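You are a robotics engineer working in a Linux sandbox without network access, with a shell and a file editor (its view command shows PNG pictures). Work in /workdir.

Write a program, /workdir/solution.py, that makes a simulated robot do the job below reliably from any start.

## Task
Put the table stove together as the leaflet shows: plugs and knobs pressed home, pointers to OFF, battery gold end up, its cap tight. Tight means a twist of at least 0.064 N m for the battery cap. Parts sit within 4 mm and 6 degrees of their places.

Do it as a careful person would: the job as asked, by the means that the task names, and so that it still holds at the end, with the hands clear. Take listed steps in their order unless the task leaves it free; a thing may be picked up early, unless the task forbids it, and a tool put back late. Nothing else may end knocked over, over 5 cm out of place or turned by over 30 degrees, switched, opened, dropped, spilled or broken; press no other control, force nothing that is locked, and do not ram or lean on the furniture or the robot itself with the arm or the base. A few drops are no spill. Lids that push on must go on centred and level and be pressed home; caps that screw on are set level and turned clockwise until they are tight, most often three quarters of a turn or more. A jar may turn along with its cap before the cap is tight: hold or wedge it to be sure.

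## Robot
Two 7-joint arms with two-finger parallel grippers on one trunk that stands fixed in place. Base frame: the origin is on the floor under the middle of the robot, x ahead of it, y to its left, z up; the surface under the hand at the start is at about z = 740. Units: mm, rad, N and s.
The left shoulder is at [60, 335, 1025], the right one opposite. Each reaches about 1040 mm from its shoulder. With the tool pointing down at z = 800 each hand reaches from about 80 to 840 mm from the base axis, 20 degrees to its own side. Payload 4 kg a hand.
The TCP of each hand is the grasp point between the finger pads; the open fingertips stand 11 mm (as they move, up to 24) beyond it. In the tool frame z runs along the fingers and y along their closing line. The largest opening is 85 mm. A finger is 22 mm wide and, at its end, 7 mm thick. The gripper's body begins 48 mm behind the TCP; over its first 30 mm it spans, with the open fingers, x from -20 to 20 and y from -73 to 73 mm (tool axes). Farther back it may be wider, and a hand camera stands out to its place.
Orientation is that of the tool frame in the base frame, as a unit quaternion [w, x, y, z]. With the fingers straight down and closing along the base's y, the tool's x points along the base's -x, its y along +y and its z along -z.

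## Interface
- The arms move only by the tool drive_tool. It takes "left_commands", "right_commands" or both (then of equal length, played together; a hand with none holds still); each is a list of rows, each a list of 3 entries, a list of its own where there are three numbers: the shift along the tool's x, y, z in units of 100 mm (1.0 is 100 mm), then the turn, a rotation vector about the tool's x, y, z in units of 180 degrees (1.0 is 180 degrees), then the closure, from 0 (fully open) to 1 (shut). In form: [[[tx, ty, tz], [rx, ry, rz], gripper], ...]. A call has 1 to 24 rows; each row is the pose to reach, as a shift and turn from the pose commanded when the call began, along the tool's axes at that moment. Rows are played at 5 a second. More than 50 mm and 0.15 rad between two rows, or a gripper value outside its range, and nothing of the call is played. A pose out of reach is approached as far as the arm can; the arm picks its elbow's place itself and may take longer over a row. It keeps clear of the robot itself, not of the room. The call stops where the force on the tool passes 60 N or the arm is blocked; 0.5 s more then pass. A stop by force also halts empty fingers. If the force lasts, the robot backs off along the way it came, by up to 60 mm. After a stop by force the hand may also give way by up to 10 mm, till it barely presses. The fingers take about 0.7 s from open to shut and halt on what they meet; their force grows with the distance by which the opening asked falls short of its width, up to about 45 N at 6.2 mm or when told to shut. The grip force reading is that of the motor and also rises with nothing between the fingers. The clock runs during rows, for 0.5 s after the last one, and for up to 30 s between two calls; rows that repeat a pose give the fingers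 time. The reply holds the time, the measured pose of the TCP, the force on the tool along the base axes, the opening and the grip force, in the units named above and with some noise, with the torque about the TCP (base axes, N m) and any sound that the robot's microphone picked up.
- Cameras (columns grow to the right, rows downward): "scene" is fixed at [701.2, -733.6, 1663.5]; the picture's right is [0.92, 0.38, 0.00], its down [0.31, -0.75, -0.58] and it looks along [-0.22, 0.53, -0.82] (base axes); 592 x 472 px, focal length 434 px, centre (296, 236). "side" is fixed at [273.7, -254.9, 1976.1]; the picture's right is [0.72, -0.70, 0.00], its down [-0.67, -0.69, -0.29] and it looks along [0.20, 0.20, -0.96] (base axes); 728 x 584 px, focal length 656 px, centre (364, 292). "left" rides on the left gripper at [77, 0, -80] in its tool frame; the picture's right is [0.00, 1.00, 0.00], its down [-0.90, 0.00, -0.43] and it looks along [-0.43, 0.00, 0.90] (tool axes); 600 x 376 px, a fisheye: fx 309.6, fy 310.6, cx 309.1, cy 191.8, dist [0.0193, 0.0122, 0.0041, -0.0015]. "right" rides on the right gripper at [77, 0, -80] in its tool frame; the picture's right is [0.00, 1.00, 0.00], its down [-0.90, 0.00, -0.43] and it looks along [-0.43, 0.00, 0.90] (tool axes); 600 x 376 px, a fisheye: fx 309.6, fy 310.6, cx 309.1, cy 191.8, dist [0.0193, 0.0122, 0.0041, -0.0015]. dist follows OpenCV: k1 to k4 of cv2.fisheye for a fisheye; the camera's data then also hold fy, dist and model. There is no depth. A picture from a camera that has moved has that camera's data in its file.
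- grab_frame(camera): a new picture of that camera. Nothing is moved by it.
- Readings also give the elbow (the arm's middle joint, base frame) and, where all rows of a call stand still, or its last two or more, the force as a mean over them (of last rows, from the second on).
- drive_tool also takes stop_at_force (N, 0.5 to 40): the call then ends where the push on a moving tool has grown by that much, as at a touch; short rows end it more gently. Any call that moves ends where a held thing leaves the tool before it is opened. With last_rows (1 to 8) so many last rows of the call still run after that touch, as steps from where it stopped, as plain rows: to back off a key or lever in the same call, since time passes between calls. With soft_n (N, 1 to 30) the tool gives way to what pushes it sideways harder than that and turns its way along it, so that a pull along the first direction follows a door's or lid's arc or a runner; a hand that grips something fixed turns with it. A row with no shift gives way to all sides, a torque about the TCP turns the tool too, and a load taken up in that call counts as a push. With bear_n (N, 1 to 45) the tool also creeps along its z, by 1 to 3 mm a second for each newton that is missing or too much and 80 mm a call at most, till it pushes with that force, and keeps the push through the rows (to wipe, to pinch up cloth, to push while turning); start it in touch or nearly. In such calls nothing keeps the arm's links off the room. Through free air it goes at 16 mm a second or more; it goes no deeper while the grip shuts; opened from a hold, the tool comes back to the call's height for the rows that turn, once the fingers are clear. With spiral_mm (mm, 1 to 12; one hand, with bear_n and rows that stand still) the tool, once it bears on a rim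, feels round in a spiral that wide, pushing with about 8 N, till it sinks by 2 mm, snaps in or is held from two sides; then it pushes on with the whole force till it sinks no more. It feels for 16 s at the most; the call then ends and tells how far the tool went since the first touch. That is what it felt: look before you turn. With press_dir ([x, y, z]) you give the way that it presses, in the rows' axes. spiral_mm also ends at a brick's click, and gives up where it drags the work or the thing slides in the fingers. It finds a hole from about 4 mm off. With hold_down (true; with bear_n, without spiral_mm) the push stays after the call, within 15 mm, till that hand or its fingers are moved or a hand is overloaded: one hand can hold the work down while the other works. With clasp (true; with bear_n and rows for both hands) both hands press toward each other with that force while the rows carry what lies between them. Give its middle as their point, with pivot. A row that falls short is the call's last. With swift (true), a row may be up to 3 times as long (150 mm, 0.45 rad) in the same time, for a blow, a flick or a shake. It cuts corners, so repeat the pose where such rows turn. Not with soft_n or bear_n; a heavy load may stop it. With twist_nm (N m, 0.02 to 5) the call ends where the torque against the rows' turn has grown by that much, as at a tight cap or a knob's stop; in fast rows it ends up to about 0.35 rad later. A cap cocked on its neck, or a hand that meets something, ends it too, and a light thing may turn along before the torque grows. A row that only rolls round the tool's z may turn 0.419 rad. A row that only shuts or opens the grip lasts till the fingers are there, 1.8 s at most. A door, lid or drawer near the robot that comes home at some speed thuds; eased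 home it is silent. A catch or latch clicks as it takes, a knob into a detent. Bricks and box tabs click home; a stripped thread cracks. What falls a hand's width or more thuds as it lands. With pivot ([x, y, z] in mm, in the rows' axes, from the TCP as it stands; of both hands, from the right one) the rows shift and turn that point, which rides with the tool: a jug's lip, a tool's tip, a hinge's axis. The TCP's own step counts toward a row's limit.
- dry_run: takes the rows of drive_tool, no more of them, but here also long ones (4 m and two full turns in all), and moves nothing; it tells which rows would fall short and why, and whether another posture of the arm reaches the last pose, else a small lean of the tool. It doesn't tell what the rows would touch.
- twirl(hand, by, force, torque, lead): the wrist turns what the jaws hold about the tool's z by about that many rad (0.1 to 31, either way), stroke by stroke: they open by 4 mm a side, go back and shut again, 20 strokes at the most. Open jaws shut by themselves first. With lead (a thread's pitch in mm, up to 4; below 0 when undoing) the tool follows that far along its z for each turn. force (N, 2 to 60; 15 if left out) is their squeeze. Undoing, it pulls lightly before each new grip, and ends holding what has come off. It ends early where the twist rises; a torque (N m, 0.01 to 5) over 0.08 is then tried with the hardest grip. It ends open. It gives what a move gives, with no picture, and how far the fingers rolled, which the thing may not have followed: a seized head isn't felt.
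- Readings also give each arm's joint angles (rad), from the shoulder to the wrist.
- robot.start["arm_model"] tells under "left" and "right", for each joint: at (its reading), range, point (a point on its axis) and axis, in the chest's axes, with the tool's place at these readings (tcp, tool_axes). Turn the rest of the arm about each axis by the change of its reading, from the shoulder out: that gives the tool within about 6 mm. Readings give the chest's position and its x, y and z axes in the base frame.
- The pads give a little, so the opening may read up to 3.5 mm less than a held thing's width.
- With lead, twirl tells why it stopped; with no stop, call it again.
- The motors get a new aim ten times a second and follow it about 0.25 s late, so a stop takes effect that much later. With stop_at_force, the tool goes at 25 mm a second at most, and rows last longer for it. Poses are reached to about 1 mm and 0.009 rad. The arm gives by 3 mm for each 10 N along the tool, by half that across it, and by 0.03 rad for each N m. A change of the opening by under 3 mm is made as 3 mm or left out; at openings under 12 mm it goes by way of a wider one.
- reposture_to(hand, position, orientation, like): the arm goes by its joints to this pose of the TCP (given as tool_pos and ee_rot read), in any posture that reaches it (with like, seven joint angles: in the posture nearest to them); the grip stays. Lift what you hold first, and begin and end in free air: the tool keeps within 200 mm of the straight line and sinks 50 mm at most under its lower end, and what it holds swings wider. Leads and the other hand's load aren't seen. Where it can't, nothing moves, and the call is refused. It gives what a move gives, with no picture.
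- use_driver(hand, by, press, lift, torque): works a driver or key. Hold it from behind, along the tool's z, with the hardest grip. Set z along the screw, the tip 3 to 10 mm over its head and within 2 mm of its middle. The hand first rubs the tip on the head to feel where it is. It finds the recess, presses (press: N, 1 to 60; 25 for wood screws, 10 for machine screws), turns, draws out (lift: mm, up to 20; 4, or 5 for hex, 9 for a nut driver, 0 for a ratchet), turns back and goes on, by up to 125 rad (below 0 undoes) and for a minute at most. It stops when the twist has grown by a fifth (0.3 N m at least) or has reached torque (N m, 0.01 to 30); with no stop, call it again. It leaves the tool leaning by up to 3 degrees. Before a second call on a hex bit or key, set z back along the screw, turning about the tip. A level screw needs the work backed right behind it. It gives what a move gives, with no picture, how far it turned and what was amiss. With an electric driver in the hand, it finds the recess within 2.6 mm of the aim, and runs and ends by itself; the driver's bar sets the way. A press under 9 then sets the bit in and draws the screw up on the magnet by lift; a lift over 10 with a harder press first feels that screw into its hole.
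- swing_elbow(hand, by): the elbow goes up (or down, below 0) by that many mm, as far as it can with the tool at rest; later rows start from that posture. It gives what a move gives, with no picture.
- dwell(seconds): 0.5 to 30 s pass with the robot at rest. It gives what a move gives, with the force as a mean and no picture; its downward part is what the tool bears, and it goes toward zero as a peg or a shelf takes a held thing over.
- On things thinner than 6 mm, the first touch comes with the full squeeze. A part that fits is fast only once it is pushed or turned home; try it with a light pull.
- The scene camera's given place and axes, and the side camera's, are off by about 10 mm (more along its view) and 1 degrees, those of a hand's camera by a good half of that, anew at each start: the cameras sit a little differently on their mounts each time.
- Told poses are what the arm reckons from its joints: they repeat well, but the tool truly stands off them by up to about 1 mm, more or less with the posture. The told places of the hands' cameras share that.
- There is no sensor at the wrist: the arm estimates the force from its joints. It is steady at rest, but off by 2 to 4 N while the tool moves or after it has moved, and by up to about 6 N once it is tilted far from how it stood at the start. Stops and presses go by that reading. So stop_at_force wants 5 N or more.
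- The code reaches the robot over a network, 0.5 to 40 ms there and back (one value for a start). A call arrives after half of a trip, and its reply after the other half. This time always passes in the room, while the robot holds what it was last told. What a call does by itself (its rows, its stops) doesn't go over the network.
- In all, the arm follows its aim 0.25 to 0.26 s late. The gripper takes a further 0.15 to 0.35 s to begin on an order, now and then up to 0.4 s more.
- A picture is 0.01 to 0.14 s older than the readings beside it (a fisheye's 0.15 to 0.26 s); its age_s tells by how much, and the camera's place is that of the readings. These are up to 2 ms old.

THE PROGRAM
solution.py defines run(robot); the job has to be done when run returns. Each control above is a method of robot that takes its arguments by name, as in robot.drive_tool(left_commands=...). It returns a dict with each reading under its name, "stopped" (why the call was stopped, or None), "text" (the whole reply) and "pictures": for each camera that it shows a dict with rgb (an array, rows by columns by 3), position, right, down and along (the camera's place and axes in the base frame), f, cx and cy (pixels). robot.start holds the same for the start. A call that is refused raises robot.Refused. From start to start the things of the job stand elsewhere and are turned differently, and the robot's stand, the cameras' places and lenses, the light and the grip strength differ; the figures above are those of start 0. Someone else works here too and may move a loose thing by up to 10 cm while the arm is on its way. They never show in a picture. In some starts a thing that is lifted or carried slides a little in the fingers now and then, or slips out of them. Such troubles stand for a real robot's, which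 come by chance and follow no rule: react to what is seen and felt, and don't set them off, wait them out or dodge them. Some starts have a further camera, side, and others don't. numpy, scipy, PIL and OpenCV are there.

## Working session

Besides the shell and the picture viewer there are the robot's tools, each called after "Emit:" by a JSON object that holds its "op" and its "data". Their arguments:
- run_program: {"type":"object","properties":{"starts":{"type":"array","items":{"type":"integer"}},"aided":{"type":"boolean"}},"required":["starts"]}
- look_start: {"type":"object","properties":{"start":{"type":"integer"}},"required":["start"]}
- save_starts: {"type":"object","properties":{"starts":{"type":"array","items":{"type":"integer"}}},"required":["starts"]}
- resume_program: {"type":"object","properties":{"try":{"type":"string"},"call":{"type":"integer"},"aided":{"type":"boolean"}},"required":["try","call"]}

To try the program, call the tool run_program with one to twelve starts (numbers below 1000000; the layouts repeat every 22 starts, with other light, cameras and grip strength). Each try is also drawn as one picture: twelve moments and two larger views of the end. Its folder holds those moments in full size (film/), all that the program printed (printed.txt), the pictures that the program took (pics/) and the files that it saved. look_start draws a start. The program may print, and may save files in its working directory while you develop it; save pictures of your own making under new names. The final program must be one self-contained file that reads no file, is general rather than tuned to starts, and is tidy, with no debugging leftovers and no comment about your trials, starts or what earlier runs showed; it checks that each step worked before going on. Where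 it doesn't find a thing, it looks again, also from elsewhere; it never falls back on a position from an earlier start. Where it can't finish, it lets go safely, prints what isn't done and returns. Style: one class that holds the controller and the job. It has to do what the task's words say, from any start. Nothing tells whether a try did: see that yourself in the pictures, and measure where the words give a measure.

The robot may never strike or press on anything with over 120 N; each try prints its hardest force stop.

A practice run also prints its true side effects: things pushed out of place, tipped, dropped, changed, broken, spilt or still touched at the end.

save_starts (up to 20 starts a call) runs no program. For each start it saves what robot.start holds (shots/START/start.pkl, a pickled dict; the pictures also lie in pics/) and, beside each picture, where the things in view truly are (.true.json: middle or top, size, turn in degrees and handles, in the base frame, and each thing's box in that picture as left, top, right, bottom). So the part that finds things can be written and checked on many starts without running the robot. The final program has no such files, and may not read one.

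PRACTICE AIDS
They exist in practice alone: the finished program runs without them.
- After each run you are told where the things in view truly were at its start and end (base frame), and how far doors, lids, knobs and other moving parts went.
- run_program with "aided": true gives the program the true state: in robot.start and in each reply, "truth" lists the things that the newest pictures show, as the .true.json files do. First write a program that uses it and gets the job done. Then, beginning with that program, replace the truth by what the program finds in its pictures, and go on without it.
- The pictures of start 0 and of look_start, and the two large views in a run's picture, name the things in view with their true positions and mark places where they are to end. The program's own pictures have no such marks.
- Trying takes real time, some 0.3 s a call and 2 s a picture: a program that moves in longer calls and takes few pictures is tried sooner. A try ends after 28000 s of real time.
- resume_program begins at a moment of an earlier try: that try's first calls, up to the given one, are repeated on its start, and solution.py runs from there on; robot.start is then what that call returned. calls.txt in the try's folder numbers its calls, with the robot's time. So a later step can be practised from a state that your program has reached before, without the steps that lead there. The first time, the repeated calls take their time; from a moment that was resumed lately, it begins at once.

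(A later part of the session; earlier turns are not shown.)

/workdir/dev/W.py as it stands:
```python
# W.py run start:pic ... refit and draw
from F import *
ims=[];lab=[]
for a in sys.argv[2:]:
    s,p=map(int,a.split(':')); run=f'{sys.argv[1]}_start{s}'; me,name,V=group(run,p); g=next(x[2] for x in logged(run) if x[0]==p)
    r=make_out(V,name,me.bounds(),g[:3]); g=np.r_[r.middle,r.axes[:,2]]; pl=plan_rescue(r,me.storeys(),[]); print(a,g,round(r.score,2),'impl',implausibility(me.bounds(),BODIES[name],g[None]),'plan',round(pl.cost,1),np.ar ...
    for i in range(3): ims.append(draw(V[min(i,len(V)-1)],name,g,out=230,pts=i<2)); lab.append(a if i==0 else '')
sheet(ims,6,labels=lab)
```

Emit:
{"op": "run_program", "data": {"starts": [8,9,10,11,12,13,14,15,16,17], "aided": true}}

```text
start 8: the program ran to its end; ended at 761 s after 374 calls; force stops 0; side effects: none; picture: runs/032_start8/film.png
truly, at the start (base frame, mm): table stove middle [540.0, 87.0, 789.0], turned -90.0 degrees; burner throat middle [835.0, 418.0, 754.0], turned -136.0 degrees; drip tray middle [375.0, 545.0, 746.0], turned -3.0 degrees; big burner head middle [751.0, 281.0, 751.0], turned 169.0 degrees; big burner cap middle [705.0, 430.0, 746.0], turned -20.0 degrees; round pan rest middle [560.0, 484.0, 772.0], turned -89.0 degrees; chrome knob ring middle [366.0, 219.0, 743.0], turned -2.0 degrees; burner throat middle [815.0, 65.0, 754.0], turned 17.0 degrees; drip tray middle [402.0, -351.0, 746.0], turned -174.0 degrees; small burner head middle [541.0, -221.0, 751.0], turned -8.0 degrees; small burner cap middle [769.0, -109.0, 746.0], turned -113.0 degrees; round pan rest middle [836.0, -273.0, 772.0], turned 168.0 degrees; chrome knob ring middle [355.0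, -78.0, 743.0], turned -118.0 degrees; simmer cap middle [773.0, 189.0, 749.0], turned -55.0 degrees; ignition battery middle [299.0, 136.0, 765.0], turned -41.0 degrees; spark plug middle [367.0, 146.0, 770.0], turned -86.0 degrees
truly, at the end (base frame, mm): table stove middle [540.0, 88.0, 789.0], turned -90.0 degrees; burner throat middle [571.0, 220.0, 816.0], turned -152.0 degrees; drip tray middle [570.0, 218.0, 808.0], turned -43.0 degrees; big burner head middle [570.0, 220.0, 831.0], turned -180.0 degrees; big burner cap middle [570.0, 220.0, 843.0], turned -50.0 degrees; round pan rest middle [560.0, 484.0, 772.0], turned -89.0 degrees; chrome knob ring middle [366.0, 219.0, 743.0], turned -2.0 degrees; burner throat middle [569.0, -20.0, 816.0], turned 3.0 degrees; drip tray middle [570.0, -20.0, 808.0], turned 172.0 degrees; small burner head middle [570.0, -19.0, 831.0], turned 7.0 degrees; small burner cap middle [543.0, -56.0, 823.0], turned -95.0 degrees; round pan rest middle [836.0, -273.0, 772.0], turned 168.0 degrees; chrome knob ring middle [355.0, -78.0, 743.0], turned -118.0 degrees; simmer cap middle [773.0, 189.0, 749.0], turned -55.0 degrees; ignition battery middle [299.0, 136.0, 765.0], turned -41.0 degrees; spark plug middle [613.0, -20.0, 809.0], turned -25.0 degrees
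Mishap: dropped big head.
Mishap: dropped small cap.
Stopped, since lost small cap. Not done: small cap, simmer cap, pan rest, pan rest, chrome ring, chrome ring, knob, knob, battery, battery cap.

start 9: the program ran to its end; ended at 2397 s after 1102 calls; force stops 0; side effects: none; picture: runs/032_start9/film.png
truly, at the start (base frame, mm): table stove middle [490.0, 37.0, 789.0], turned -90.0 degrees; burner throat middle [670.0, 81.0, 754.0], turned 102.0 degrees; drip tray middle [336.0, 484.0, 746.0], turned -91.0 degrees; big burner head middle [714.0, 185.0, 751.0], turned 135.0 degrees; big burner cap middle [763.0, 372.0, 746.0], turned 172.0 degrees; round pan rest middle [540.0, 492.0, 772.0], turned 76.0 degrees; chrome knob ring middle [282.0, 328.0, 743.0], turned -22.0 degrees; burner throat middle [756.0, 13.0, 754.0], turned -176.0 degrees; drip tray middle [347.0, -340.0, 746.0], turned -97.0 degrees; small burner head middle [675.0, -6.0, 751.0], turned 69.0 degrees; small burner cap middle [689.0, -129.0, 746.0], turned -18.0 degrees; round pan rest middle [559.0, -358.0, 772.0], turned -71.0 degrees; chrome knob ring middle [295.0, -56.0, 743.0], turned -73.0 degrees; simmer cap middle [633.0, 328.0, 749.0], turned -143.0 degrees; ignition battery middle [306.0, -210.0, 765.0], turned 67.0 degrees; spark plug middle [260.0, 133.0, 770.0], turned -83.0 degrees
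truly, at the end (base frame, mm): table stove middle [490.0, 37.0, 789.0], turned -90.0 degrees; burner throat middle [521.0, 170.0, 816.0], turned 102.0 degrees; drip tray middle [519.0, 170.0, 808.0], turned 146.0 degrees; big burner head middle [521.0, 169.0, 831.0], turned 133.0 degrees; big burner cap middle [521.0, 170.0, 843.0], turned 122.0 degrees; round pan rest middle [521.0, 170.0, 834.0], turned 0.0 degrees; chrome knob ring middle [392.0, 96.0, 805.0], turned -52.0 degrees; burner throat middle [521.0, -70.0, 816.0], turned 169.0 degrees; drip tray middle [520.0, -71.0, 808.0], turned -147.0 degrees; small burner head middle [521.0, -70.0, 831.0], turned 62.0 degrees; small burner cap middle [521.0, -69.0, 843.0], turned 127.0 degrees; round pan rest middle [524.0, -71.0, 834.0], turned 0.0 degrees; chrome knob ring middle [392.0, 5.0, 805.0], turned -59.0 degrees; simmer cap middle [521.0, 170.0, 850.0], turned 143.0 degrees; ignition battery middle [395.0, -130.0, 809.0], turned 77.0 degrees; spark plug middle [563.0, -70.0, 809.0], turned -26.0 degrees
Mishap: dropped drip tray.
Mishap: dropped drip tray.
Mishap: dropped small head.
Mishap: dropped big cap.
Mishap: dropped small cap.
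Mishap: dropped simmer cap.
Mishap: dropped knob.
Mishap: dropped battery cap.
Stopped, since lost battery cap. Not done: battery cap.

start 10: the program ran to its end; ended at 2183 s after 947 calls; force stops 0; side effects: none; picture: runs/032_start10/film.png
truly, at the start (base frame, mm): table stove middle [475.0, -25.0, 789.0], turned -89.0 degrees; burner throat middle [673.0, 23.0, 754.0], turned -64.0 degrees; drip tray middle [324.0, 347.0, 746.0], turned 97.0 degrees; big burner head middle [761.0, 22.0, 751.0], turned 79.0 degrees; big burner cap middle [739.0, 203.0, 746.0], turned -152.0 degrees; round pan rest middle [693.0, 406.0, 772.0], turned -35.0 degrees; chrome knob ring middle [282.0, 137.0, 743.0], turned -22.0 degrees; burner throat middle [646.0, 143.0, 754.0], turned -13.0 degrees; drip tray middle [307.0, -490.0, 746.0], turned -8.0 degrees; small burner head middle [667.0, -238.0, 751.0], turned 170.0 degrees; small burner cap middle [663.0, -413.0, 746.0], turned 83.0 degrees; round pan rest middle [534.0, -570.0, 772.0], turned 19.0 degrees; chrome knob ring middle [294.0, -209.0, 743.0], turned -101.0 degrees; simmer cap middle [675.0, -139.0, 749.0], turned -26.0 degrees; ignition battery middle [379.0, -381.0, 765.0], turned 9.0 degrees; spark plug middle [278.0, -22.0, 770.0], turned -81.0 degrees
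truly, at the end (base frame, mm): table stove middle [475.0, -25.0, 789.0], turned -89.0 degrees; burner throat middle [507.0, -132.0, 816.0], turned -64.0 degrees; drip tray middle [504.0, 107.0, 808.0], turned 109.0 degrees; big burner head middle [503.0, 109.0, 831.0], turned 90.0 degrees; big burner cap middle [503.0, 109.0, 843.0], turned -172.0 degrees; round pan rest middle [503.0, 108.0, 834.0], turned -89.0 degrees; chrome knob ring middle [376.0, 31.0, 805.0], turned 140.0 degrees; burner throat middle [503.0, 108.0, 816.0], turned -52.0 degrees; drip tray middle [507.0, -133.0, 808.0], turned 20.0 degrees; small burner head middle [507.0, -132.0, 831.0], turned -175.0 degrees; small burner cap middle [506.0, -133.0, 843.0], turned 112.0 degrees; round pan rest middle [507.0, -132.0, 834.0], turned -89.0 degrees; chrome knob ring middle [377.0, -60.0, 805.0], turned -27.0 degrees; simmer cap middle [503.0, 110.0, 850.0], turned 3.0 degrees; ignition battery middle [382.0, -194.0, 809.0], turned 49.0 degrees; spark plug middle [549.0, -132.0, 809.0], turned -154.0 degrees
Mishap: dropped drip tray.
Mishap: dropped small cap.
Mishap: dropped simmer cap.
Mishap: dropped pan rest.
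Mishap: dropped chrome ring.
Mishap: dropped battery cap.
The stove is put together.

start 11: the program ran to its end; ended at 1868 s after 830 calls; force stops 0; side effects: none; picture: runs/032_start11/film.png
truly, at the start (base frame, mm): table stove middle [490.0, -62.0, 789.0], turned -90.0 degrees; burner throat middle [618.0, 242.0, 754.0], turned 170.0 degrees; drip tray middle [422.0, 352.0, 746.0], turned 44.0 degrees; big burner head middle [749.0, 70.0, 751.0], turned -95.0 degrees; big burner cap middle [751.0, 202.0, 746.0], turned -29.0 degrees; round pan rest middle [669.0, 406.0, 772.0], turned -37.0 degrees; chrome knob ring middle [280.0, 75.0, 743.0], turned -104.0 degrees; burner throat middle [720.0, -72.0, 754.0], turned -146.0 degrees; drip tray middle [364.0, -475.0, 746.0], turned 100.0 degrees; small burner head middle [718.0, -175.0, 751.0], turned -26.0 degrees; small burner cap middle [712.0, -368.0, 746.0], turned 71.0 degrees; round pan rest middle [558.0, -420.0, 772.0], turned -90.0 degrees; chrome knob ring middle [293.0, -152.0, 743.0], turned -20.0 degrees; simmer cap middle [789.0, -198.0, 749.0], turned -19.0 degrees; ignition battery middle [334.0, 135.0, 765.0], turned 153.0 degrees; spark plug middle [311.0, -4.0, 770.0], turned -93.0 degrees
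truly, at the end (base frame, mm): table stove middle [490.0, -62.0, 789.0], turned -90.0 degrees; burner throat middle [520.0, 70.0, 816.0], turned -160.0 degrees; drip tray middle [520.0, 71.0, 808.0], turned -4.0 degrees; big burner head middle [520.0, 69.0, 831.0], turned -98.0 degrees; big burner cap middle [520.0, 70.0, 843.0], turned -30.0 degrees; round pan rest middle [520.0, 70.0, 834.0], turned -90.0 degrees; chrome knob ring middle [392.0, -5.0, 805.0], turned -119.0 degrees; burner throat middle [520.0, -169.0, 816.0], turned -146.0 degrees; drip tray middle [519.0, -170.0, 808.0], turned 146.0 degrees; small burner head middle [520.0, -169.0, 831.0], turned 79.0 degrees; small burner cap middle [520.0, -168.0, 843.0], turned 121.0 degrees; round pan rest middle [522.0, -168.0, 834.0], turned 1.0 degrees; chrome knob ring middle [392.0, -95.0, 805.0], turned -36.0 degrees; simmer cap middle [520.0, 70.0, 850.0], turned 130.0 degrees; ignition battery middle [515.0, -222.0, 811.0], turned -119.0 degrees; spark plug middle [563.0, -170.0, 809.0], turned -156.0 degrees
Mishap: dropped small head.
Mishap: dropped small cap.
Mishap: dropped simmer cap.
Mishap: dropped knob.
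Mishap: dropped battery.
Stopped, since lost battery. Not done: battery, battery cap.

start 12: the program ran to its end; ended at 2897 s after 1246 calls; force stops 0; side effects: none; picture: runs/032_start12/film.png
truly, at the start (base frame, mm): table stove middle [490.0, 38.0, 789.0], turned -90.0 degrees; burner throat middle [537.0, 337.0, 754.0], turned -101.0 degrees; drip tray middle [366.0, 430.0, 746.0], turned -94.0 degrees; big burner head middle [698.0, 186.0, 751.0], turned -91.0 degrees; big burner cap middle [758.0, 399.0, 746.0], turned -134.0 degrees; round pan rest middle [563.0, 524.0, 772.0], turned -77.0 degrees; chrome knob ring middle [309.0, 199.0, 743.0], turned -72.0 degrees; burner throat middle [767.0, -217.0, 754.0], turned -164.0 degrees; drip tray middle [368.0, -422.0, 746.0], turned -33.0 degrees; small burner head middle [670.0, -101.0, 751.0], turned -75.0 degrees; small burner cap middle [669.0, -210.0, 746.0], turned -11.0 degrees; round pan rest middle [710.0, -377.0, 772.0], turned 28.0 degrees; chrome knob ring middle [310.0, -89.0, 743.0], turned 176.0 degrees; simmer cap middle [654.0, 259.0, 749.0], turned -121.0 degrees; ignition battery middle [255.0, -60.0, 765.0], turned 62.0 degrees; spark plug middle [276.0, 82.0, 770.0], turned -88.0 degrees
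truly, at the end (base frame, mm): table stove middle [490.0, 38.0, 789.0], turned -90.0 degrees; burner throat middle [520.0, 171.0, 816.0], turned 177.0 degrees; drip tray middle [519.0, -69.0, 808.0], turned -148.0 degrees; big burner head middle [521.0, 171.0, 831.0], turned -123.0 degrees; big burner cap middle [520.0, 171.0, 843.0], turned -149.0 degrees; round pan rest middle [520.0, 172.0, 834.0], turned 0.0 degrees; chrome knob ring middle [392.0, 6.0, 805.0], turned -102.0 degrees; burner throat middle [521.0, -70.0, 816.0], turned -148.0 degrees; drip tray middle [521.0, 171.0, 808.0], turned 86.0 degrees; small burner head middle [521.0, -70.0, 831.0], turned 38.0 degrees; small burner cap middle [521.0, -70.0, 843.0], turned -61.0 degrees; round pan rest middle [522.0, -69.0, 834.0], turned 90.0 degrees; chrome knob ring middle [392.0, 96.0, 805.0], turned -180.0 degrees; simmer cap middle [520.0, 172.0, 850.0], turned -136.0 degrees; ignition battery middle [395.0, -129.0, 809.0], turned 14.0 degrees; spark plug middle [562.0, -70.0, 809.0], turned -158.0 degrees
Mishap: dropped drip tray.
Mishap: the right hand was stopped: stopped in row 5 (right hand): the held thing left the tool; the commanded pose is now the measured one.
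Mishap: dropped drip tray.
Mishap: dropped big head.
Mishap: dropped small head.
Mishap: the right hand was stopped: stopped in row 8 (right hand): the held thing left the tool; the commanded pose is now the measured one.
Mishap: dropped small cap.
Mishap: the right hand was stopped: stopped in row 13 (right hand): the held thing left the tool; the commanded pose is now the measured one.
Mishap: dropped pan rest.
Mishap: dropped chrome ring.
Mishap: dropped chrome ring.
Mishap: dropped knob.
The stove is put together.

start 13: the program ran to its end; ended at 1716 s after 780 calls; force stops 0; side effects: none; picture: runs/032_start13/film.png
truly, at the start (base frame, mm): table stove middle [490.0, 37.0, 789.0], turned -90.0 degrees; burner throat middle [700.0, 107.0, 754.0], turned -99.0 degrees; drip tray middle [301.0, 440.0, 746.0], turned -169.0 degrees; big burner head middle [687.0, 271.0, 751.0], turned 179.0 degrees; big burner cap middle [788.0, 381.0, 746.0], turned 136.0 degrees; round pan rest middle [526.0, 393.0, 772.0], turned -83.0 degrees; chrome knob ring middle [316.0, 194.0, 743.0], turned -19.0 degrees; burner throat middle [678.0, 33.0, 754.0], turned -87.0 degrees; drip tray middle [449.0, -397.0, 746.0], turned 164.0 degrees; small burner head middle [687.0, -75.0, 751.0], turned -118.0 degrees; small burner cap middle [711.0, -235.0, 746.0], turned -97.0 degrees; round pan rest middle [711.0, -397.0, 772.0], turned -105.0 degrees; chrome knob ring middle [305.0, -121.0, 743.0], turned -47.0 degrees; simmer cap middle [800.0, 272.0, 749.0], turned -15.0 degrees; ignition battery middle [264.0, 192.0, 765.0], turned 92.0 degrees; spark plug middle [309.0, 123.0, 770.0], turned -95.0 degrees
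truly, at the end (base frame, mm): table stove middle [490.0, 37.0, 789.0], turned -90.0 degrees; burner throat middle [520.0, 170.0, 816.0], turned -100.0 degrees; drip tray middle [520.0, 171.0, 808.0], turned 117.0 degrees; big burner head middle [520.0, 170.0, 831.0], turned 160.0 degrees; big burner cap middle [519.0, 171.0, 843.0], turned 121.0 degrees; round pan rest middle [520.0, 171.0, 834.0], turned -180.0 degrees; chrome knob ring middle [393.0, 5.0, 805.0], turned -63.0 degrees; burner throat middle [521.0, -70.0, 816.0], turned -97.0 degrees; drip tray middle [519.0, -70.0, 808.0], turned -136.0 degrees; small burner head middle [521.0, -69.0, 831.0], turned -102.0 degrees; small burner cap middle [521.0, -70.0, 843.0], turned -127.0 degrees; round pan rest middle [521.0, -70.0, 834.0], turned -90.0 degrees; chrome knob ring middle [392.0, 96.0, 805.0], turned -95.0 degrees; simmer cap middle [519.0, 171.0, 850.0], turned -30.0 degrees; ignition battery middle [264.0, 192.0, 765.0], turned 92.0 degrees; spark plug middle [562.0, -70.0, 809.0], turned -25.0 degrees
Mishap: dropped spark plug.
Mishap: dropped drip tray.
Mishap: dropped small head.
Mishap: dropped small cap.
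Mishap: dropped chrome ring.
Mishap: dropped knob.
Stopped, since lost knob. Not done: knob, battery, battery cap.

start 14: the program ran to its end; ended at 734 s after 294 calls; force stops 0; side effects: none; picture: runs/032_start14/film.png
truly, at the start (base frame, mm): table stove middle [534.0, 26.0, 789.0], turned -88.0 degrees; burner throat middle [757.0, 194.0, 754.0], turned 113.0 degrees; drip tray middle [371.0, 425.0, 746.0], turned -157.0 degrees; big burner head middle [737.0, 86.0, 751.0], turned 76.0 degrees; big burner cap middle [666.0, 346.0, 746.0], turned 33.0 degrees; round pan rest middle [621.0, 562.0, 772.0], turned 44.0 degrees; chrome knob ring middle [344.0, 223.0, 743.0], turned 2.0 degrees; burner throat middle [727.0, -46.0, 754.0], turned -79.0 degrees; drip tray middle [434.0, -343.0, 746.0], turned -86.0 degrees; small burner head middle [755.0, -118.0, 751.0], turned -20.0 degrees; small burner cap middle [753.0, -205.0, 746.0], turned -97.0 degrees; round pan rest middle [649.0, -371.0, 772.0], turned -160.0 degrees; chrome knob ring middle [328.0, -124.0, 743.0], turned 61.0 degrees; simmer cap middle [819.0, -253.0, 749.0], turned -13.0 degrees; ignition battery middle [298.0, 175.0, 765.0], turned -108.0 degrees; spark plug middle [355.0, 79.0, 770.0], turned -92.0 degrees
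truly, at the end (base frame, mm): table stove middle [534.0, 26.0, 789.0], turned -88.0 degrees; burner throat middle [560.0, 160.0, 816.0], turned 113.0 degrees; drip tray middle [371.0, 425.0, 746.0], turned -157.0 degrees; big burner head middle [737.0, 86.0, 751.0], turned 76.0 degrees; big burner cap middle [666.0, 346.0, 746.0], turned 33.0 degrees; round pan rest middle [621.0, 562.0, 772.0], turned 44.0 degrees; chrome knob ring middle [344.0, 223.0, 743.0], turned 2.0 degrees; burner throat middle [567.0, -80.0, 816.0], turned -52.0 degrees; drip tray middle [434.0, -343.0, 746.0], turned -86.0 degrees; small burner head middle [755.0, -118.0, 751.0], turned -20.0 degrees; small burner cap middle [753.0, -205.0, 746.0], turned -97.0 degrees; round pan rest middle [649.0, -371.0, 772.0], turned -160.0 degrees; chrome knob ring middle [328.0, -124.0, 743.0], turned 61.0 degrees; simmer cap middle [819.0, -253.0, 749.0], turned -13.0 degrees; ignition battery middle [298.0, 175.0, 765.0], turned -108.0 degrees; spark plug middle [517.0, -527.0, 744.0], turned -119.0 degrees
Mishap: dropped throat.
Mishap: dropped spark plug.
Stopped, since lost spark plug. Not done: spark plug, drip tray, drip tray, big head, small head, big cap, small cap, simmer cap, pan rest, pan rest, chrome ring, chrome ring, knob, knob, battery, battery cap.

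start 15: the program ran to its end; ended at 2736 s after 1141 calls; force stops 0; side effects: none; picture: runs/032_start15/film.png
truly, at the start (base frame, mm): table stove middle [540.0, -13.0, 789.0], turned -90.0 degrees; burner throat middle [759.0, 150.0, 754.0], turned -88.0 degrees; drip tray middle [415.0, 451.0, 746.0], turned -99.0 degrees; big burner head middle [791.0, 65.0, 751.0], turned -65.0 degrees; big burner cap middle [818.0, 328.0, 746.0], turned -41.0 degrees; round pan rest middle [627.0, 379.0, 772.0], turned -98.0 degrees; chrome knob ring middle [329.0, 115.0, 743.0], turned -97.0 degrees; burner throat middle [814.0, -82.0, 754.0], turned 17.0 degrees; drip tray middle [389.0, -408.0, 746.0], turned -96.0 degrees; small burner head middle [733.0, -167.0, 751.0], turned -88.0 degrees; small burner cap middle [773.0, -259.0, 746.0], turned -94.0 degrees; round pan rest middle [631.0, -388.0, 772.0], turned 178.0 degrees; chrome knob ring middle [345.0, -125.0, 743.0], turned -120.0 degrees; simmer cap middle [800.0, -27.0, 749.0], turned 87.0 degrees; ignition battery middle [382.0, 210.0, 765.0], turned -156.0 degrees; spark plug middle [357.0, 45.0, 770.0], turned -97.0 degrees
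truly, at the end (base frame, mm): table stove middle [540.0, -13.0, 789.0], turned -90.0 degrees; burner throat middle [571.0, 120.0, 816.0], turned -88.0 degrees; drip tray middle [571.0, 120.0, 808.0], turned -146.0 degrees; big burner head middle [571.0, 119.0, 831.0], turned -61.0 degrees; big burner cap middle [572.0, 119.0, 843.0], turned -54.0 degrees; round pan rest middle [571.0, 119.0, 834.0], turned 180.0 degrees; chrome knob ring middle [442.0, -44.0, 805.0], turned -96.0 degrees; burner throat middle [571.0, -120.0, 816.0], turned 2.0 degrees; drip tray middle [570.0, -119.0, 808.0], turned -63.0 degrees; small burner head middle [571.0, -120.0, 831.0], turned -72.0 degrees; small burner cap middle [571.0, -120.0, 843.0], turned -80.0 degrees; round pan rest middle [570.0, -120.0, 834.0], turned -90.0 degrees; chrome knob ring middle [442.0, 45.0, 805.0], turned -59.0 degrees; simmer cap middle [572.0, 119.0, 850.0], turned -143.0 degrees; ignition battery middle [445.0, -181.0, 809.0], turned -109.0 degrees; stove knob middle [442.0, 45.0, 823.0], turned -90.0 degrees
Mishap: dropped spark plug.
Mishap: dropped drip tray.
Mishap: the right hand was stopped: stopped in row 5 (right hand): the held thing left the tool; the commanded pose is now the measured one.
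Mishap: dropped big cap.
Mishap: dropped simmer cap.
Mishap: dropped chrome ring.
Mishap: dropped knob.
Mishap: dropped battery.
Mishap: dropped battery cap.
The stove is put together.

start 16: the program ran to its end; ended at 1593 s after 712 calls; force stops 0; side effects: none; picture: runs/032_start16/film.png
truly, at the start (base frame, mm): table stove middle [502.0, -26.0, 789.0], turned -89.0 degrees; burner throat middle [716.0, 52.0, 754.0], turned -144.0 degrees; drip tray middle [424.0, 374.0, 746.0], turned 178.0 degrees; big burner head middle [727.0, 146.0, 751.0], turned -84.0 degrees; big burner cap middle [700.0, 261.0, 746.0], turned -90.0 degrees; round pan rest middle [646.0, 425.0, 772.0], turned 112.0 degrees; chrome knob ring middle [309.0, 127.0, 743.0], turned -117.0 degrees; burner throat middle [753.0, -367.0, 754.0], turned -2.0 degrees; drip tray middle [336.0, -412.0, 746.0], turned -92.0 degrees; small burner head middle [699.0, -26.0, 751.0], turned 162.0 degrees; small burner cap middle [695.0, -287.0, 746.0], turned -35.0 degrees; round pan rest middle [547.0, -384.0, 772.0], turned 89.0 degrees; chrome knob ring middle [308.0, -116.0, 743.0], turned -108.0 degrees; simmer cap middle [818.0, 243.0, 749.0], turned -45.0 degrees; ignition battery middle [320.0, 25.0, 765.0], turned -103.0 degrees; spark plug middle [268.0, 57.0, 770.0], turned -90.0 degrees
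truly, at the end (base frame, mm): table stove middle [502.0, -26.0, 789.0], turned -89.0 degrees; burner throat middle [530.0, 107.0, 816.0], turned -111.0 degrees; drip tray middle [527.0, 108.0, 808.0], turned -170.0 degrees; big burner head middle [530.0, 107.0, 831.0], turned -69.0 degrees; big burner cap middle [530.0, 107.0, 843.0], turned 167.0 degrees; round pan rest middle [529.0, 108.0, 834.0], turned 91.0 degrees; chrome knob ring middle [405.0, -61.0, 805.0], turned -178.0 degrees; burner throat middle [535.0, -133.0, 816.0], turned 27.0 degrees; drip tray middle [536.0, -132.0, 808.0], turned -37.0 degrees; small burner head middle [535.0, -133.0, 831.0], turned 162.0 degrees; small burner cap middle [536.0, -133.0, 843.0], turned -8.0 degrees; round pan rest middle [536.0, -134.0, 834.0], turned -179.0 degrees; chrome knob ring middle [523.0, -90.0, 808.0], turned 25.0 degrees; simmer cap middle [530.0, 107.0, 850.0], turned -75.0 degrees; ignition battery middle [320.0, 25.0, 765.0], turned -103.0 degrees; stove knob middle [334.0, 495.0, 754.0], turned -21.0 degrees
Mishap: dropped throat.
Mishap: dropped drip tray.
Mishap: dropped big cap.
Mishap: dropped small cap.
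Mishap: dropped chrome ring.
Stopped, since lost chrome ring. Not done: chrome ring, knob, knob, battery, battery cap.

start 17: the program ran to its end; ended at 2212 s after 961 calls; force stops 0; side effects: none; picture: runs/032_start17/film.png
truly, at the start (base frame, mm): table stove middle [530.0, 77.0, 789.0], turned -91.0 degrees; burner throat middle [742.0, 63.0, 754.0], turned -104.0 degrees; drip tray middle [420.0, 586.0, 746.0], turned 171.0 degrees; big burner head middle [794.0, 181.0, 751.0], turned -7.0 degrees; big burner cap middle [734.0, 364.0, 746.0], turned 35.0 degrees; round pan rest middle [641.0, 571.0, 772.0], turned 107.0 degrees; chrome knob ring middle [470.0, 374.0, 743.0], turned -81.0 degrees; burner throat middle [850.0, -135.0, 754.0], turned -6.0 degrees; drip tray middle [435.0, -368.0, 746.0], turned -178.0 degrees; small burner head middle [809.0, -9.0, 751.0], turned 105.0 degrees; small burner cap middle [757.0, -237.0, 746.0], turned -158.0 degrees; round pan rest middle [617.0, -280.0, 772.0], turned -90.0 degrees; chrome knob ring middle [317.0, -32.0, 743.0], turned 1.0 degrees; simmer cap middle [763.0, -145.0, 749.0], turned -129.0 degrees; ignition battery middle [364.0, -92.0, 765.0], turned 51.0 degrees; spark plug middle [323.0, 200.0, 770.0], turned -89.0 degrees
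truly, at the end (base frame, mm): table stove middle [530.0, 77.0, 789.0], turned -91.0 degrees; burner throat middle [563.0, 210.0, 816.0], turned -105.0 degrees; drip tray middle [564.0, 210.0, 808.0], turned 111.0 degrees; big burner head middle [563.0, 210.0, 831.0], turned 30.0 degrees; big burner cap middle [563.0, 211.0, 843.0], turned 18.0 degrees; round pan rest middle [564.0, 211.0, 834.0], turned -1.0 degrees; chrome knob ring middle [433.0, 137.0, 805.0], turned 126.0 degrees; burner throat middle [559.0, -30.0, 816.0], turned 22.0 degrees; drip tray middle [558.0, -32.0, 808.0], turned -130.0 degrees; small burner head middle [559.0, -30.0, 831.0], turned 106.0 degrees; small burner cap middle [559.0, -30.0, 843.0], turned -143.0 degrees; round pan rest middle [559.0, -30.0, 834.0], turned -91.0 degrees; chrome knob ring middle [431.0, 47.0, 805.0], turned -29.0 degrees; simmer cap middle [562.0, 211.0, 850.0], turned 96.0 degrees; ignition battery middle [433.0, -89.0, 809.0], turned 101.0 degrees; spark plug middle [601.0, -32.0, 809.0], turned -156.0 degrees
Mishap: dropped big head.
Mishap: dropped small head.
Mishap: dropped simmer cap.
Mishap: dropped chrome ring.
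Mishap: dropped knob.
Mishap: dropped battery.
Mishap: dropped battery cap.
The stove is put together.
```

```bash
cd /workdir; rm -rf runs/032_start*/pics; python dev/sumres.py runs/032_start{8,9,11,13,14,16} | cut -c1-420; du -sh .
```

```text
_start8 SMALL CAP @551 T84 | p87(547,-54,818)t43 s.54 | p90(376,789,760)t70 s.09 | p93(573,793,761)t72 s.08 | p96(603,-52,825)t61 s.23 | p99(658,-11,822)t67 s.19 | p102(567,221,862)t180 s.27 !!@749.7'lost small cap')
_start9 BATTERY CAP @2102 T279 | p282(382,84,837)t0 s.28 | p285(525,-121,818)t90 s.64 | p288(574,-33,818)t90 s.32 | p291(490,223,818)t70 s.31 | p294(475,-143,824)t90 s.28 | p297(403,-6,837)t0 s.32 R c23.3 p-1.57 H | p300(524,-120,818)t90 s.70 R c23.8 p1.57 H | p303(514,-132,818)t90 s.73 R c17.7 p1.57 H | p306(516,-132,818)t90 s.70 L c17.8 p-1.57 H | p309(527,-121,818)t90 s.68 !!@2383.9'lost battery cap')
start11 BATTERY @1623 T200 | p203(502,-211,809)t76 s.82 R c25.7 p0.79 | p206(502,-210,807)t74 s.82 R c26.4 p0.79 | p209(502,-210,809)t74 s.81 R c25.3 p0.79 | p212(501,-210,808)t73 s.80 R c26.2 p0.79 | p215(492,-210,810)t90 s.93 !!@1852.6'lost battery')
start13 KNOB @1453 T195 | p198(423,152,811)t11 s.51 | p201(472,246,827)t81 s.29 | p204(469,242,825)t90 s.36 | p207(331,110,761)t106 s.29 | p210(478,-17,820)t90 s.24 | p213(507,119,865)t126 s.30
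start14 SPARK PLUG @327 T56 | p59(603,-64,806)t90 s.83 R c2.2 p1.57 H | p62(605,-69,806)t90 s.88 R c2.2 p1.57 H | p65(605,-69,806)t90 s.88 L c2.9 p-1.57 H | p68(605,-69,806)t90 s.84 R c5.4 p2.09 H | p71(495,-514,744)t90 s1.07
start16 CHROME RING @1264 T178 | p181(523,-90,813)t168 s.89 R c27.9 p-2.88 H | p184(522,-88,811)t180 s.71 R c29.2 p2.88 H | p187(522,-89,811)t180 s.74 R c30.2 p2.36 H | p190(522,-89,811)t180 s.71 L c30.2 p-2.88 H | p193(523,-90,813)t171 s.87
4.3G	.
```

```bash
cd /workdir; find runs/03[12]_* -name 'v*.pkl' ! -name '*look_closely*' ! -name '*survey*' ! -name '*recover*' -delete; find runs/029_* runs/030_* -name 'v*.pkl' ! -name '*look_closely*' ! -name '*survey*' ! -name '*recover*' -delete; du -sh .; awk '$1>327' runs/032_start14/log.txt | grep -A9 "> stand_up" | grep "stop_at\|r 2  \|l 2  " | cut -c1-150; grep -A32 "> hand_over" runs/032_start14/log.txt | cut -c1-130 | tail -33 | head -24; cd dev; python W.py 032 8:87 13:198 14:62 14:68
```

```text
3.0G	.
 449.2     . r 7 {'stop_at_force': 8} [618.7, -57.4, 853.2] F [1.2, -0.9, -1.1] w 20.0 q7 0.063  
 450.7     . r 5 {'stop_at_force': 8} [618.9, -57.4, 833.6] F [1.9, -1.4, 0.6] w 20.0 q7 0.066  
 451.8     . r 3 {'stop_at_force': 8} [619.7, -57.3, 826.0] F [1.5, -0.3, 1.8] w 20.0 q7 0.082  
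 457.5     . r 2  [618.4, -54.7, 826.3] F [0.8, 4.0, 1.1] w 13.2 q7 0.08  
 458.9     . r 2  [619.0, -57.1, 826.1] F [0.0, 0.3, 1.4] w 20.0 q7 0.08  
 496.7     . r 7 {'stop_at_force': 8} [615.2, -64.3, 853.6] F [1.9, -0.3, -0.7] w 19.6 q7 0.098  
 498.2     . r 5 {'stop_at_force': 8} [615.4, -64.0, 834.1] F [0.5, -0.1, 1.0] w 19.6 q7 0.099  
 499.5     . r 3 {'stop_at_force': 8} [615.5, -63.6, 832.0] F [1.4, -0.2, -0.5] w 19.6 q7 0.099 STOP stopped in row 3 (right hand): the force on the t
 500.9     . r 4 {'stop_at_force': 8} [615.4, -63.5, 832.0] F [1.0, 0.2, -0.4] w 19.6 q7 0.098 STOP stopped in row 4 (right hand): the force on the to
 501.8     . r 2  [615.4, -63.4, 832.0] F [1.2, 0.4, -1.0] w 19.6 q7 0.098  
 504.8     . r 2  [616.0, -63.6, 859.5] F [0.1, -1.2, -1.1] w 19.6 q7 0.091  
 546.6     . l 8 {'stop_at_force': 8} [614.7, -64.6, 854.5] F [-1.0, 0.5, 1.1] w 20.4 q7 2.117  
 548.2     . l 5 {'stop_at_force': 8} [614.3, -64.6, 835.0] F [-1.4, 2.0, 1.8] w 20.4 q7 2.129  
 549.3     . l 3 {'stop_at_force': 8} [614.7, -65.2, 831.2] F [-2.9, 1.6, 8.3] w 20.8 q7 2.129  
 550.2     . l 2 {'stop_at_force': 8} [614.7, -65.2, 831.2] F [-2.9, 1.7, 8.2] w 20.8 q7 2.129  
 551.1     . l 2  [614.7, -65.2, 831.2] F [-3.0, 1.8, 8.5] w 20.8 q7 2.129  
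 599.4     . r 7 {'stop_at_force': 8} [613.8, -64.7, 855.9] F [1.0, 0.2, 0.5] w 20.0 q7 0.4  
 601.0     . r 5 {'stop_at_force': 8} [614.4, -64.2, 836.4] F [0.6, -0.7, -0.7] w 20.0 q7 0.414  
 602.1     . r 3 {'stop_at_force': 8} [614.1, -64.3, 828.5] F [0.3, -0.9, 2.0] w 20.0 q7 0.417  
 603.4     . r 2  [613.6, -63.4, 828.4] F [0.8, 0.2, 1.2] w 8.4 q7 0.417  
 608.0 > hand_over spark plug
 613.4     . r 24  [539.9, 0.1, 990.1] F [-1.8, -1.2, -0.4] w 8.4 q7 2.124  
 614.5     . r 3  [540.0, -0.2, 990.4] F [-1.9, -1.3, -0.3] w 8.4 q7 2.124  
 619.9     . l 24  [540.6, 106.6, 1037.8] F [-2.0, 1.9, -1.6] w 24.0 q7 0.691  
 621.0     . l 3  [540.6, 106.7, 1037.7] F [-2.0, 2.1, -1.5] w 24.0 q7 0.691  
 624.7     . l 16 {'stop_at_force': 10} [541.4, 50.2, 1004.6] F [-2.8, 9.9, 3.0] w 24.4 q7 0.716  
 626.2     . l 2  [541.8, 51.6, 1003.2] F [-3.4, 10.3, 1.3] w 2.4 q7 0.726  
 627.5     . l 2  [540.5, 49.7, 1004.0] F [-3.1, 8.1, 1.2] w 25.2 q7 0.726  
 630.9     . l 14  [539.8, 236.1, 1003.4] F [-0.6, 0.6, -0.1] w 24.0 q7 0.171  
 634.6     . l 16  [329.4, 579.9, 1069.6] F [-0.1, 0.3, 0.5] w 24.0 q7 2.417  
 637.1     . r 10  [540.7, -190.0, 990.3] F [0.9, -0.4, -0.3] w 8.4 q7 1.326  
 642.6     . r 24  [504.3, -520.2, 812.5] F [2.2, 0.0, -1.1] w 8.4 q7 0.525  
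 643.3     . r 1  [504.2, -520.1, 812.4] F [2.2, 0.0, -1.0] w 8.4 q7 0.525  
 647.9     . r 24 {'stop_at_force': 5} [504.0, -520.1, 768.7] F [2.8, -1.0, 1.2] w 8.0 q7 0.45 STOP stopped in row 20 (right hand)
 649.0     . r 2  [504.0, -520.1, 768.7] F [2.9, -1.0, 0.9] w 16.8 q7 0.45  
 650.5     . r 5  [504.0, -520.0, 799.3] F [3.3, -1.0, -0.5] w 16.8 q7 0.487  
 651.8     . r 4  [504.5, -520.1, 838.7] F [2.4, 0.6, 0.1] w 16.8 q7 0.546  
 651.8 < stand_up spark plug [ 510. -524.  762.]
 651.8 > look_closely spark plug
 657.2     . r 24  [329.9, -580.0, 1069.9] F [0.2, -0.7, -1.4] w 16.8 q7 2.321  
 658.8     . r reposture_to {'hand': 'right', 'position': [329.9, -580.0, 1069.9], 'orientation': [0, 0.7071067811865476, 0.707106
 664.0     . r 23  [483.7, -420.1, 824.8] F [1.4, -0.3, 0.0] w 84.8 q7 0.096  
 664.0   pic 69 right look_closely-sparkplug
 666.9     . r 12  [523.6, -531.6, 826.7] F [1.9, -1.0, -1.0] w 84.8 q7 0.326  
8:87 [541.4  -57.85 825.48  -0.57  -0.39   0.73] 0.55 impl [0.] plan -1.7 [0.79 0.  ] False
13:198 [421.55 151.28 817.13  -0.15  -0.15   0.98] 0.5 impl [0.05] plan -1.9 [-0.26  0.  ] False
14:62 [625.04 -59.93 806.     0.91   0.41   0.  ] 0.89 impl [0.] plan 2.3 [1.57 0.  ] True
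14:68 [624.72 -59.57 806.     0.9    0.44   0.  ] 0.84 impl [0.] plan 2.3 [1.57 0.  ] True
```

View /workdir/tmp/a.png

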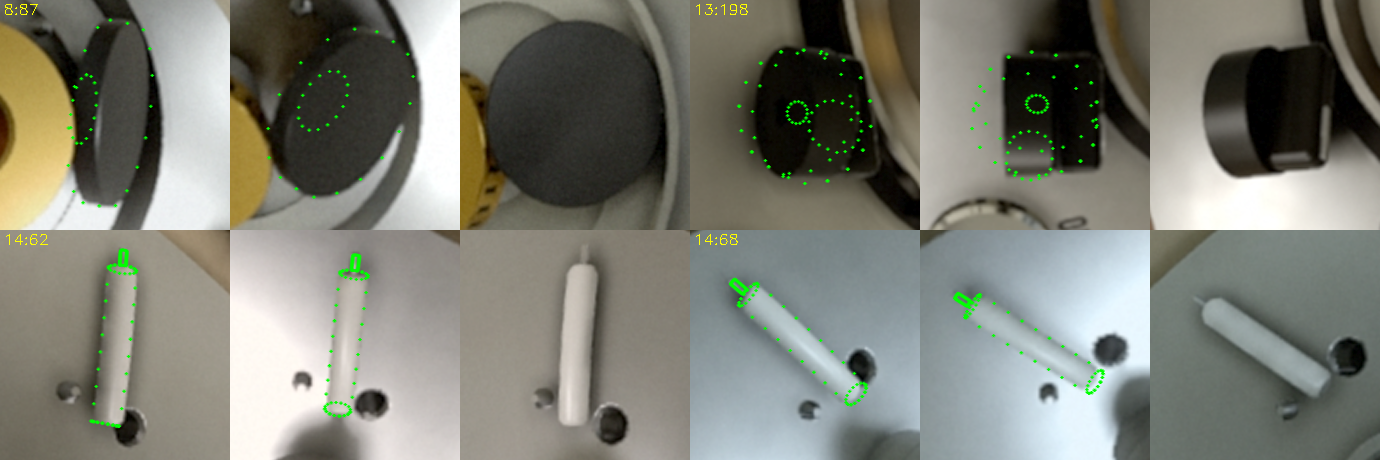

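```bash
cd /workdir; ls; ls src dev bak runs | head -120; du -sh /workdir; wc -l src/*; cat dev/mk.sh; nproc
```

```text
bak
dev
pics
runs
shots
solution.py
src
start0
tmp
bak:
src_022
src_024
src_025
src_028
src_030
src_032

dev:
F.py
M.py
T.py
V.py
W.py
ba0.py
ba1.py
base.py
bench.py
cal.pkl
e1.py
e2.py
e3.py
e4.py
e5.py
e6.py
e7.py
e8.py
e9.py
ed.py
ex.py
fing.py
fit.py
geo.py
lab.txt
lab23.py
m7.npy
m7b.npy
meas1.py
mk.sh
mkdrop.sh
mkhover.sh
mkslip.sh
q.py
q2.py
resume.py
seg0.py
slips.py
sol.py
sub.py
sumdrop.py
sumlog.py
sumres.py
t1.py
t10.py
t11.py
t12.py
t13.py
t14.py
t15.py
t16.py
t17.py
t18.py
t19.py
t2.py
t20.py
t21.py
t23.py
t3.py
t4.py
t5.py
t6.py
t7.py
t8.py
t9.py
tail.py
widths.py
x_drop.py
x_hover.py
x_slip.py

runs:
019_start12
019_start13
019_start14
019_start15
019_start16
019_start18
019_start19
019_start20
019_start21
019_start22
019_start3
019_start7
020_start14
020_start15
020_start19
021_start14
022_start40
022_start41
022_start42
022_start43
022_start44
022_start45
022_start46
022_start47
022_start48
022_start49
022_start50
022_start51
023_start0
023_start1
023_start2
023_start4
023_start5
023_start6
024_start10
024_start11
024_start12
024_start13
024_start14
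3.0G	/workdir
   30 src/a_head.py
  211 src/b_geo.py
  122 src/c_kinds.py
  243 src/d_find.py
  159 src/e_plan.py
  272 src/f_fallen.py
  294 src/g_ctrl.py
  137 src/h_rescue.py
  333 src/i_job.py
 1801 total
#!/bin/bash
# mk.sh [final]
cd /workdir; if [ "$1" = final ]; then cat src/[a-z]_*.py > solution.py; else cat src/[a-z]_*.py dev/tail.py > solution.py; fi; python -c "import solution" && wc -l solution.py
2
```

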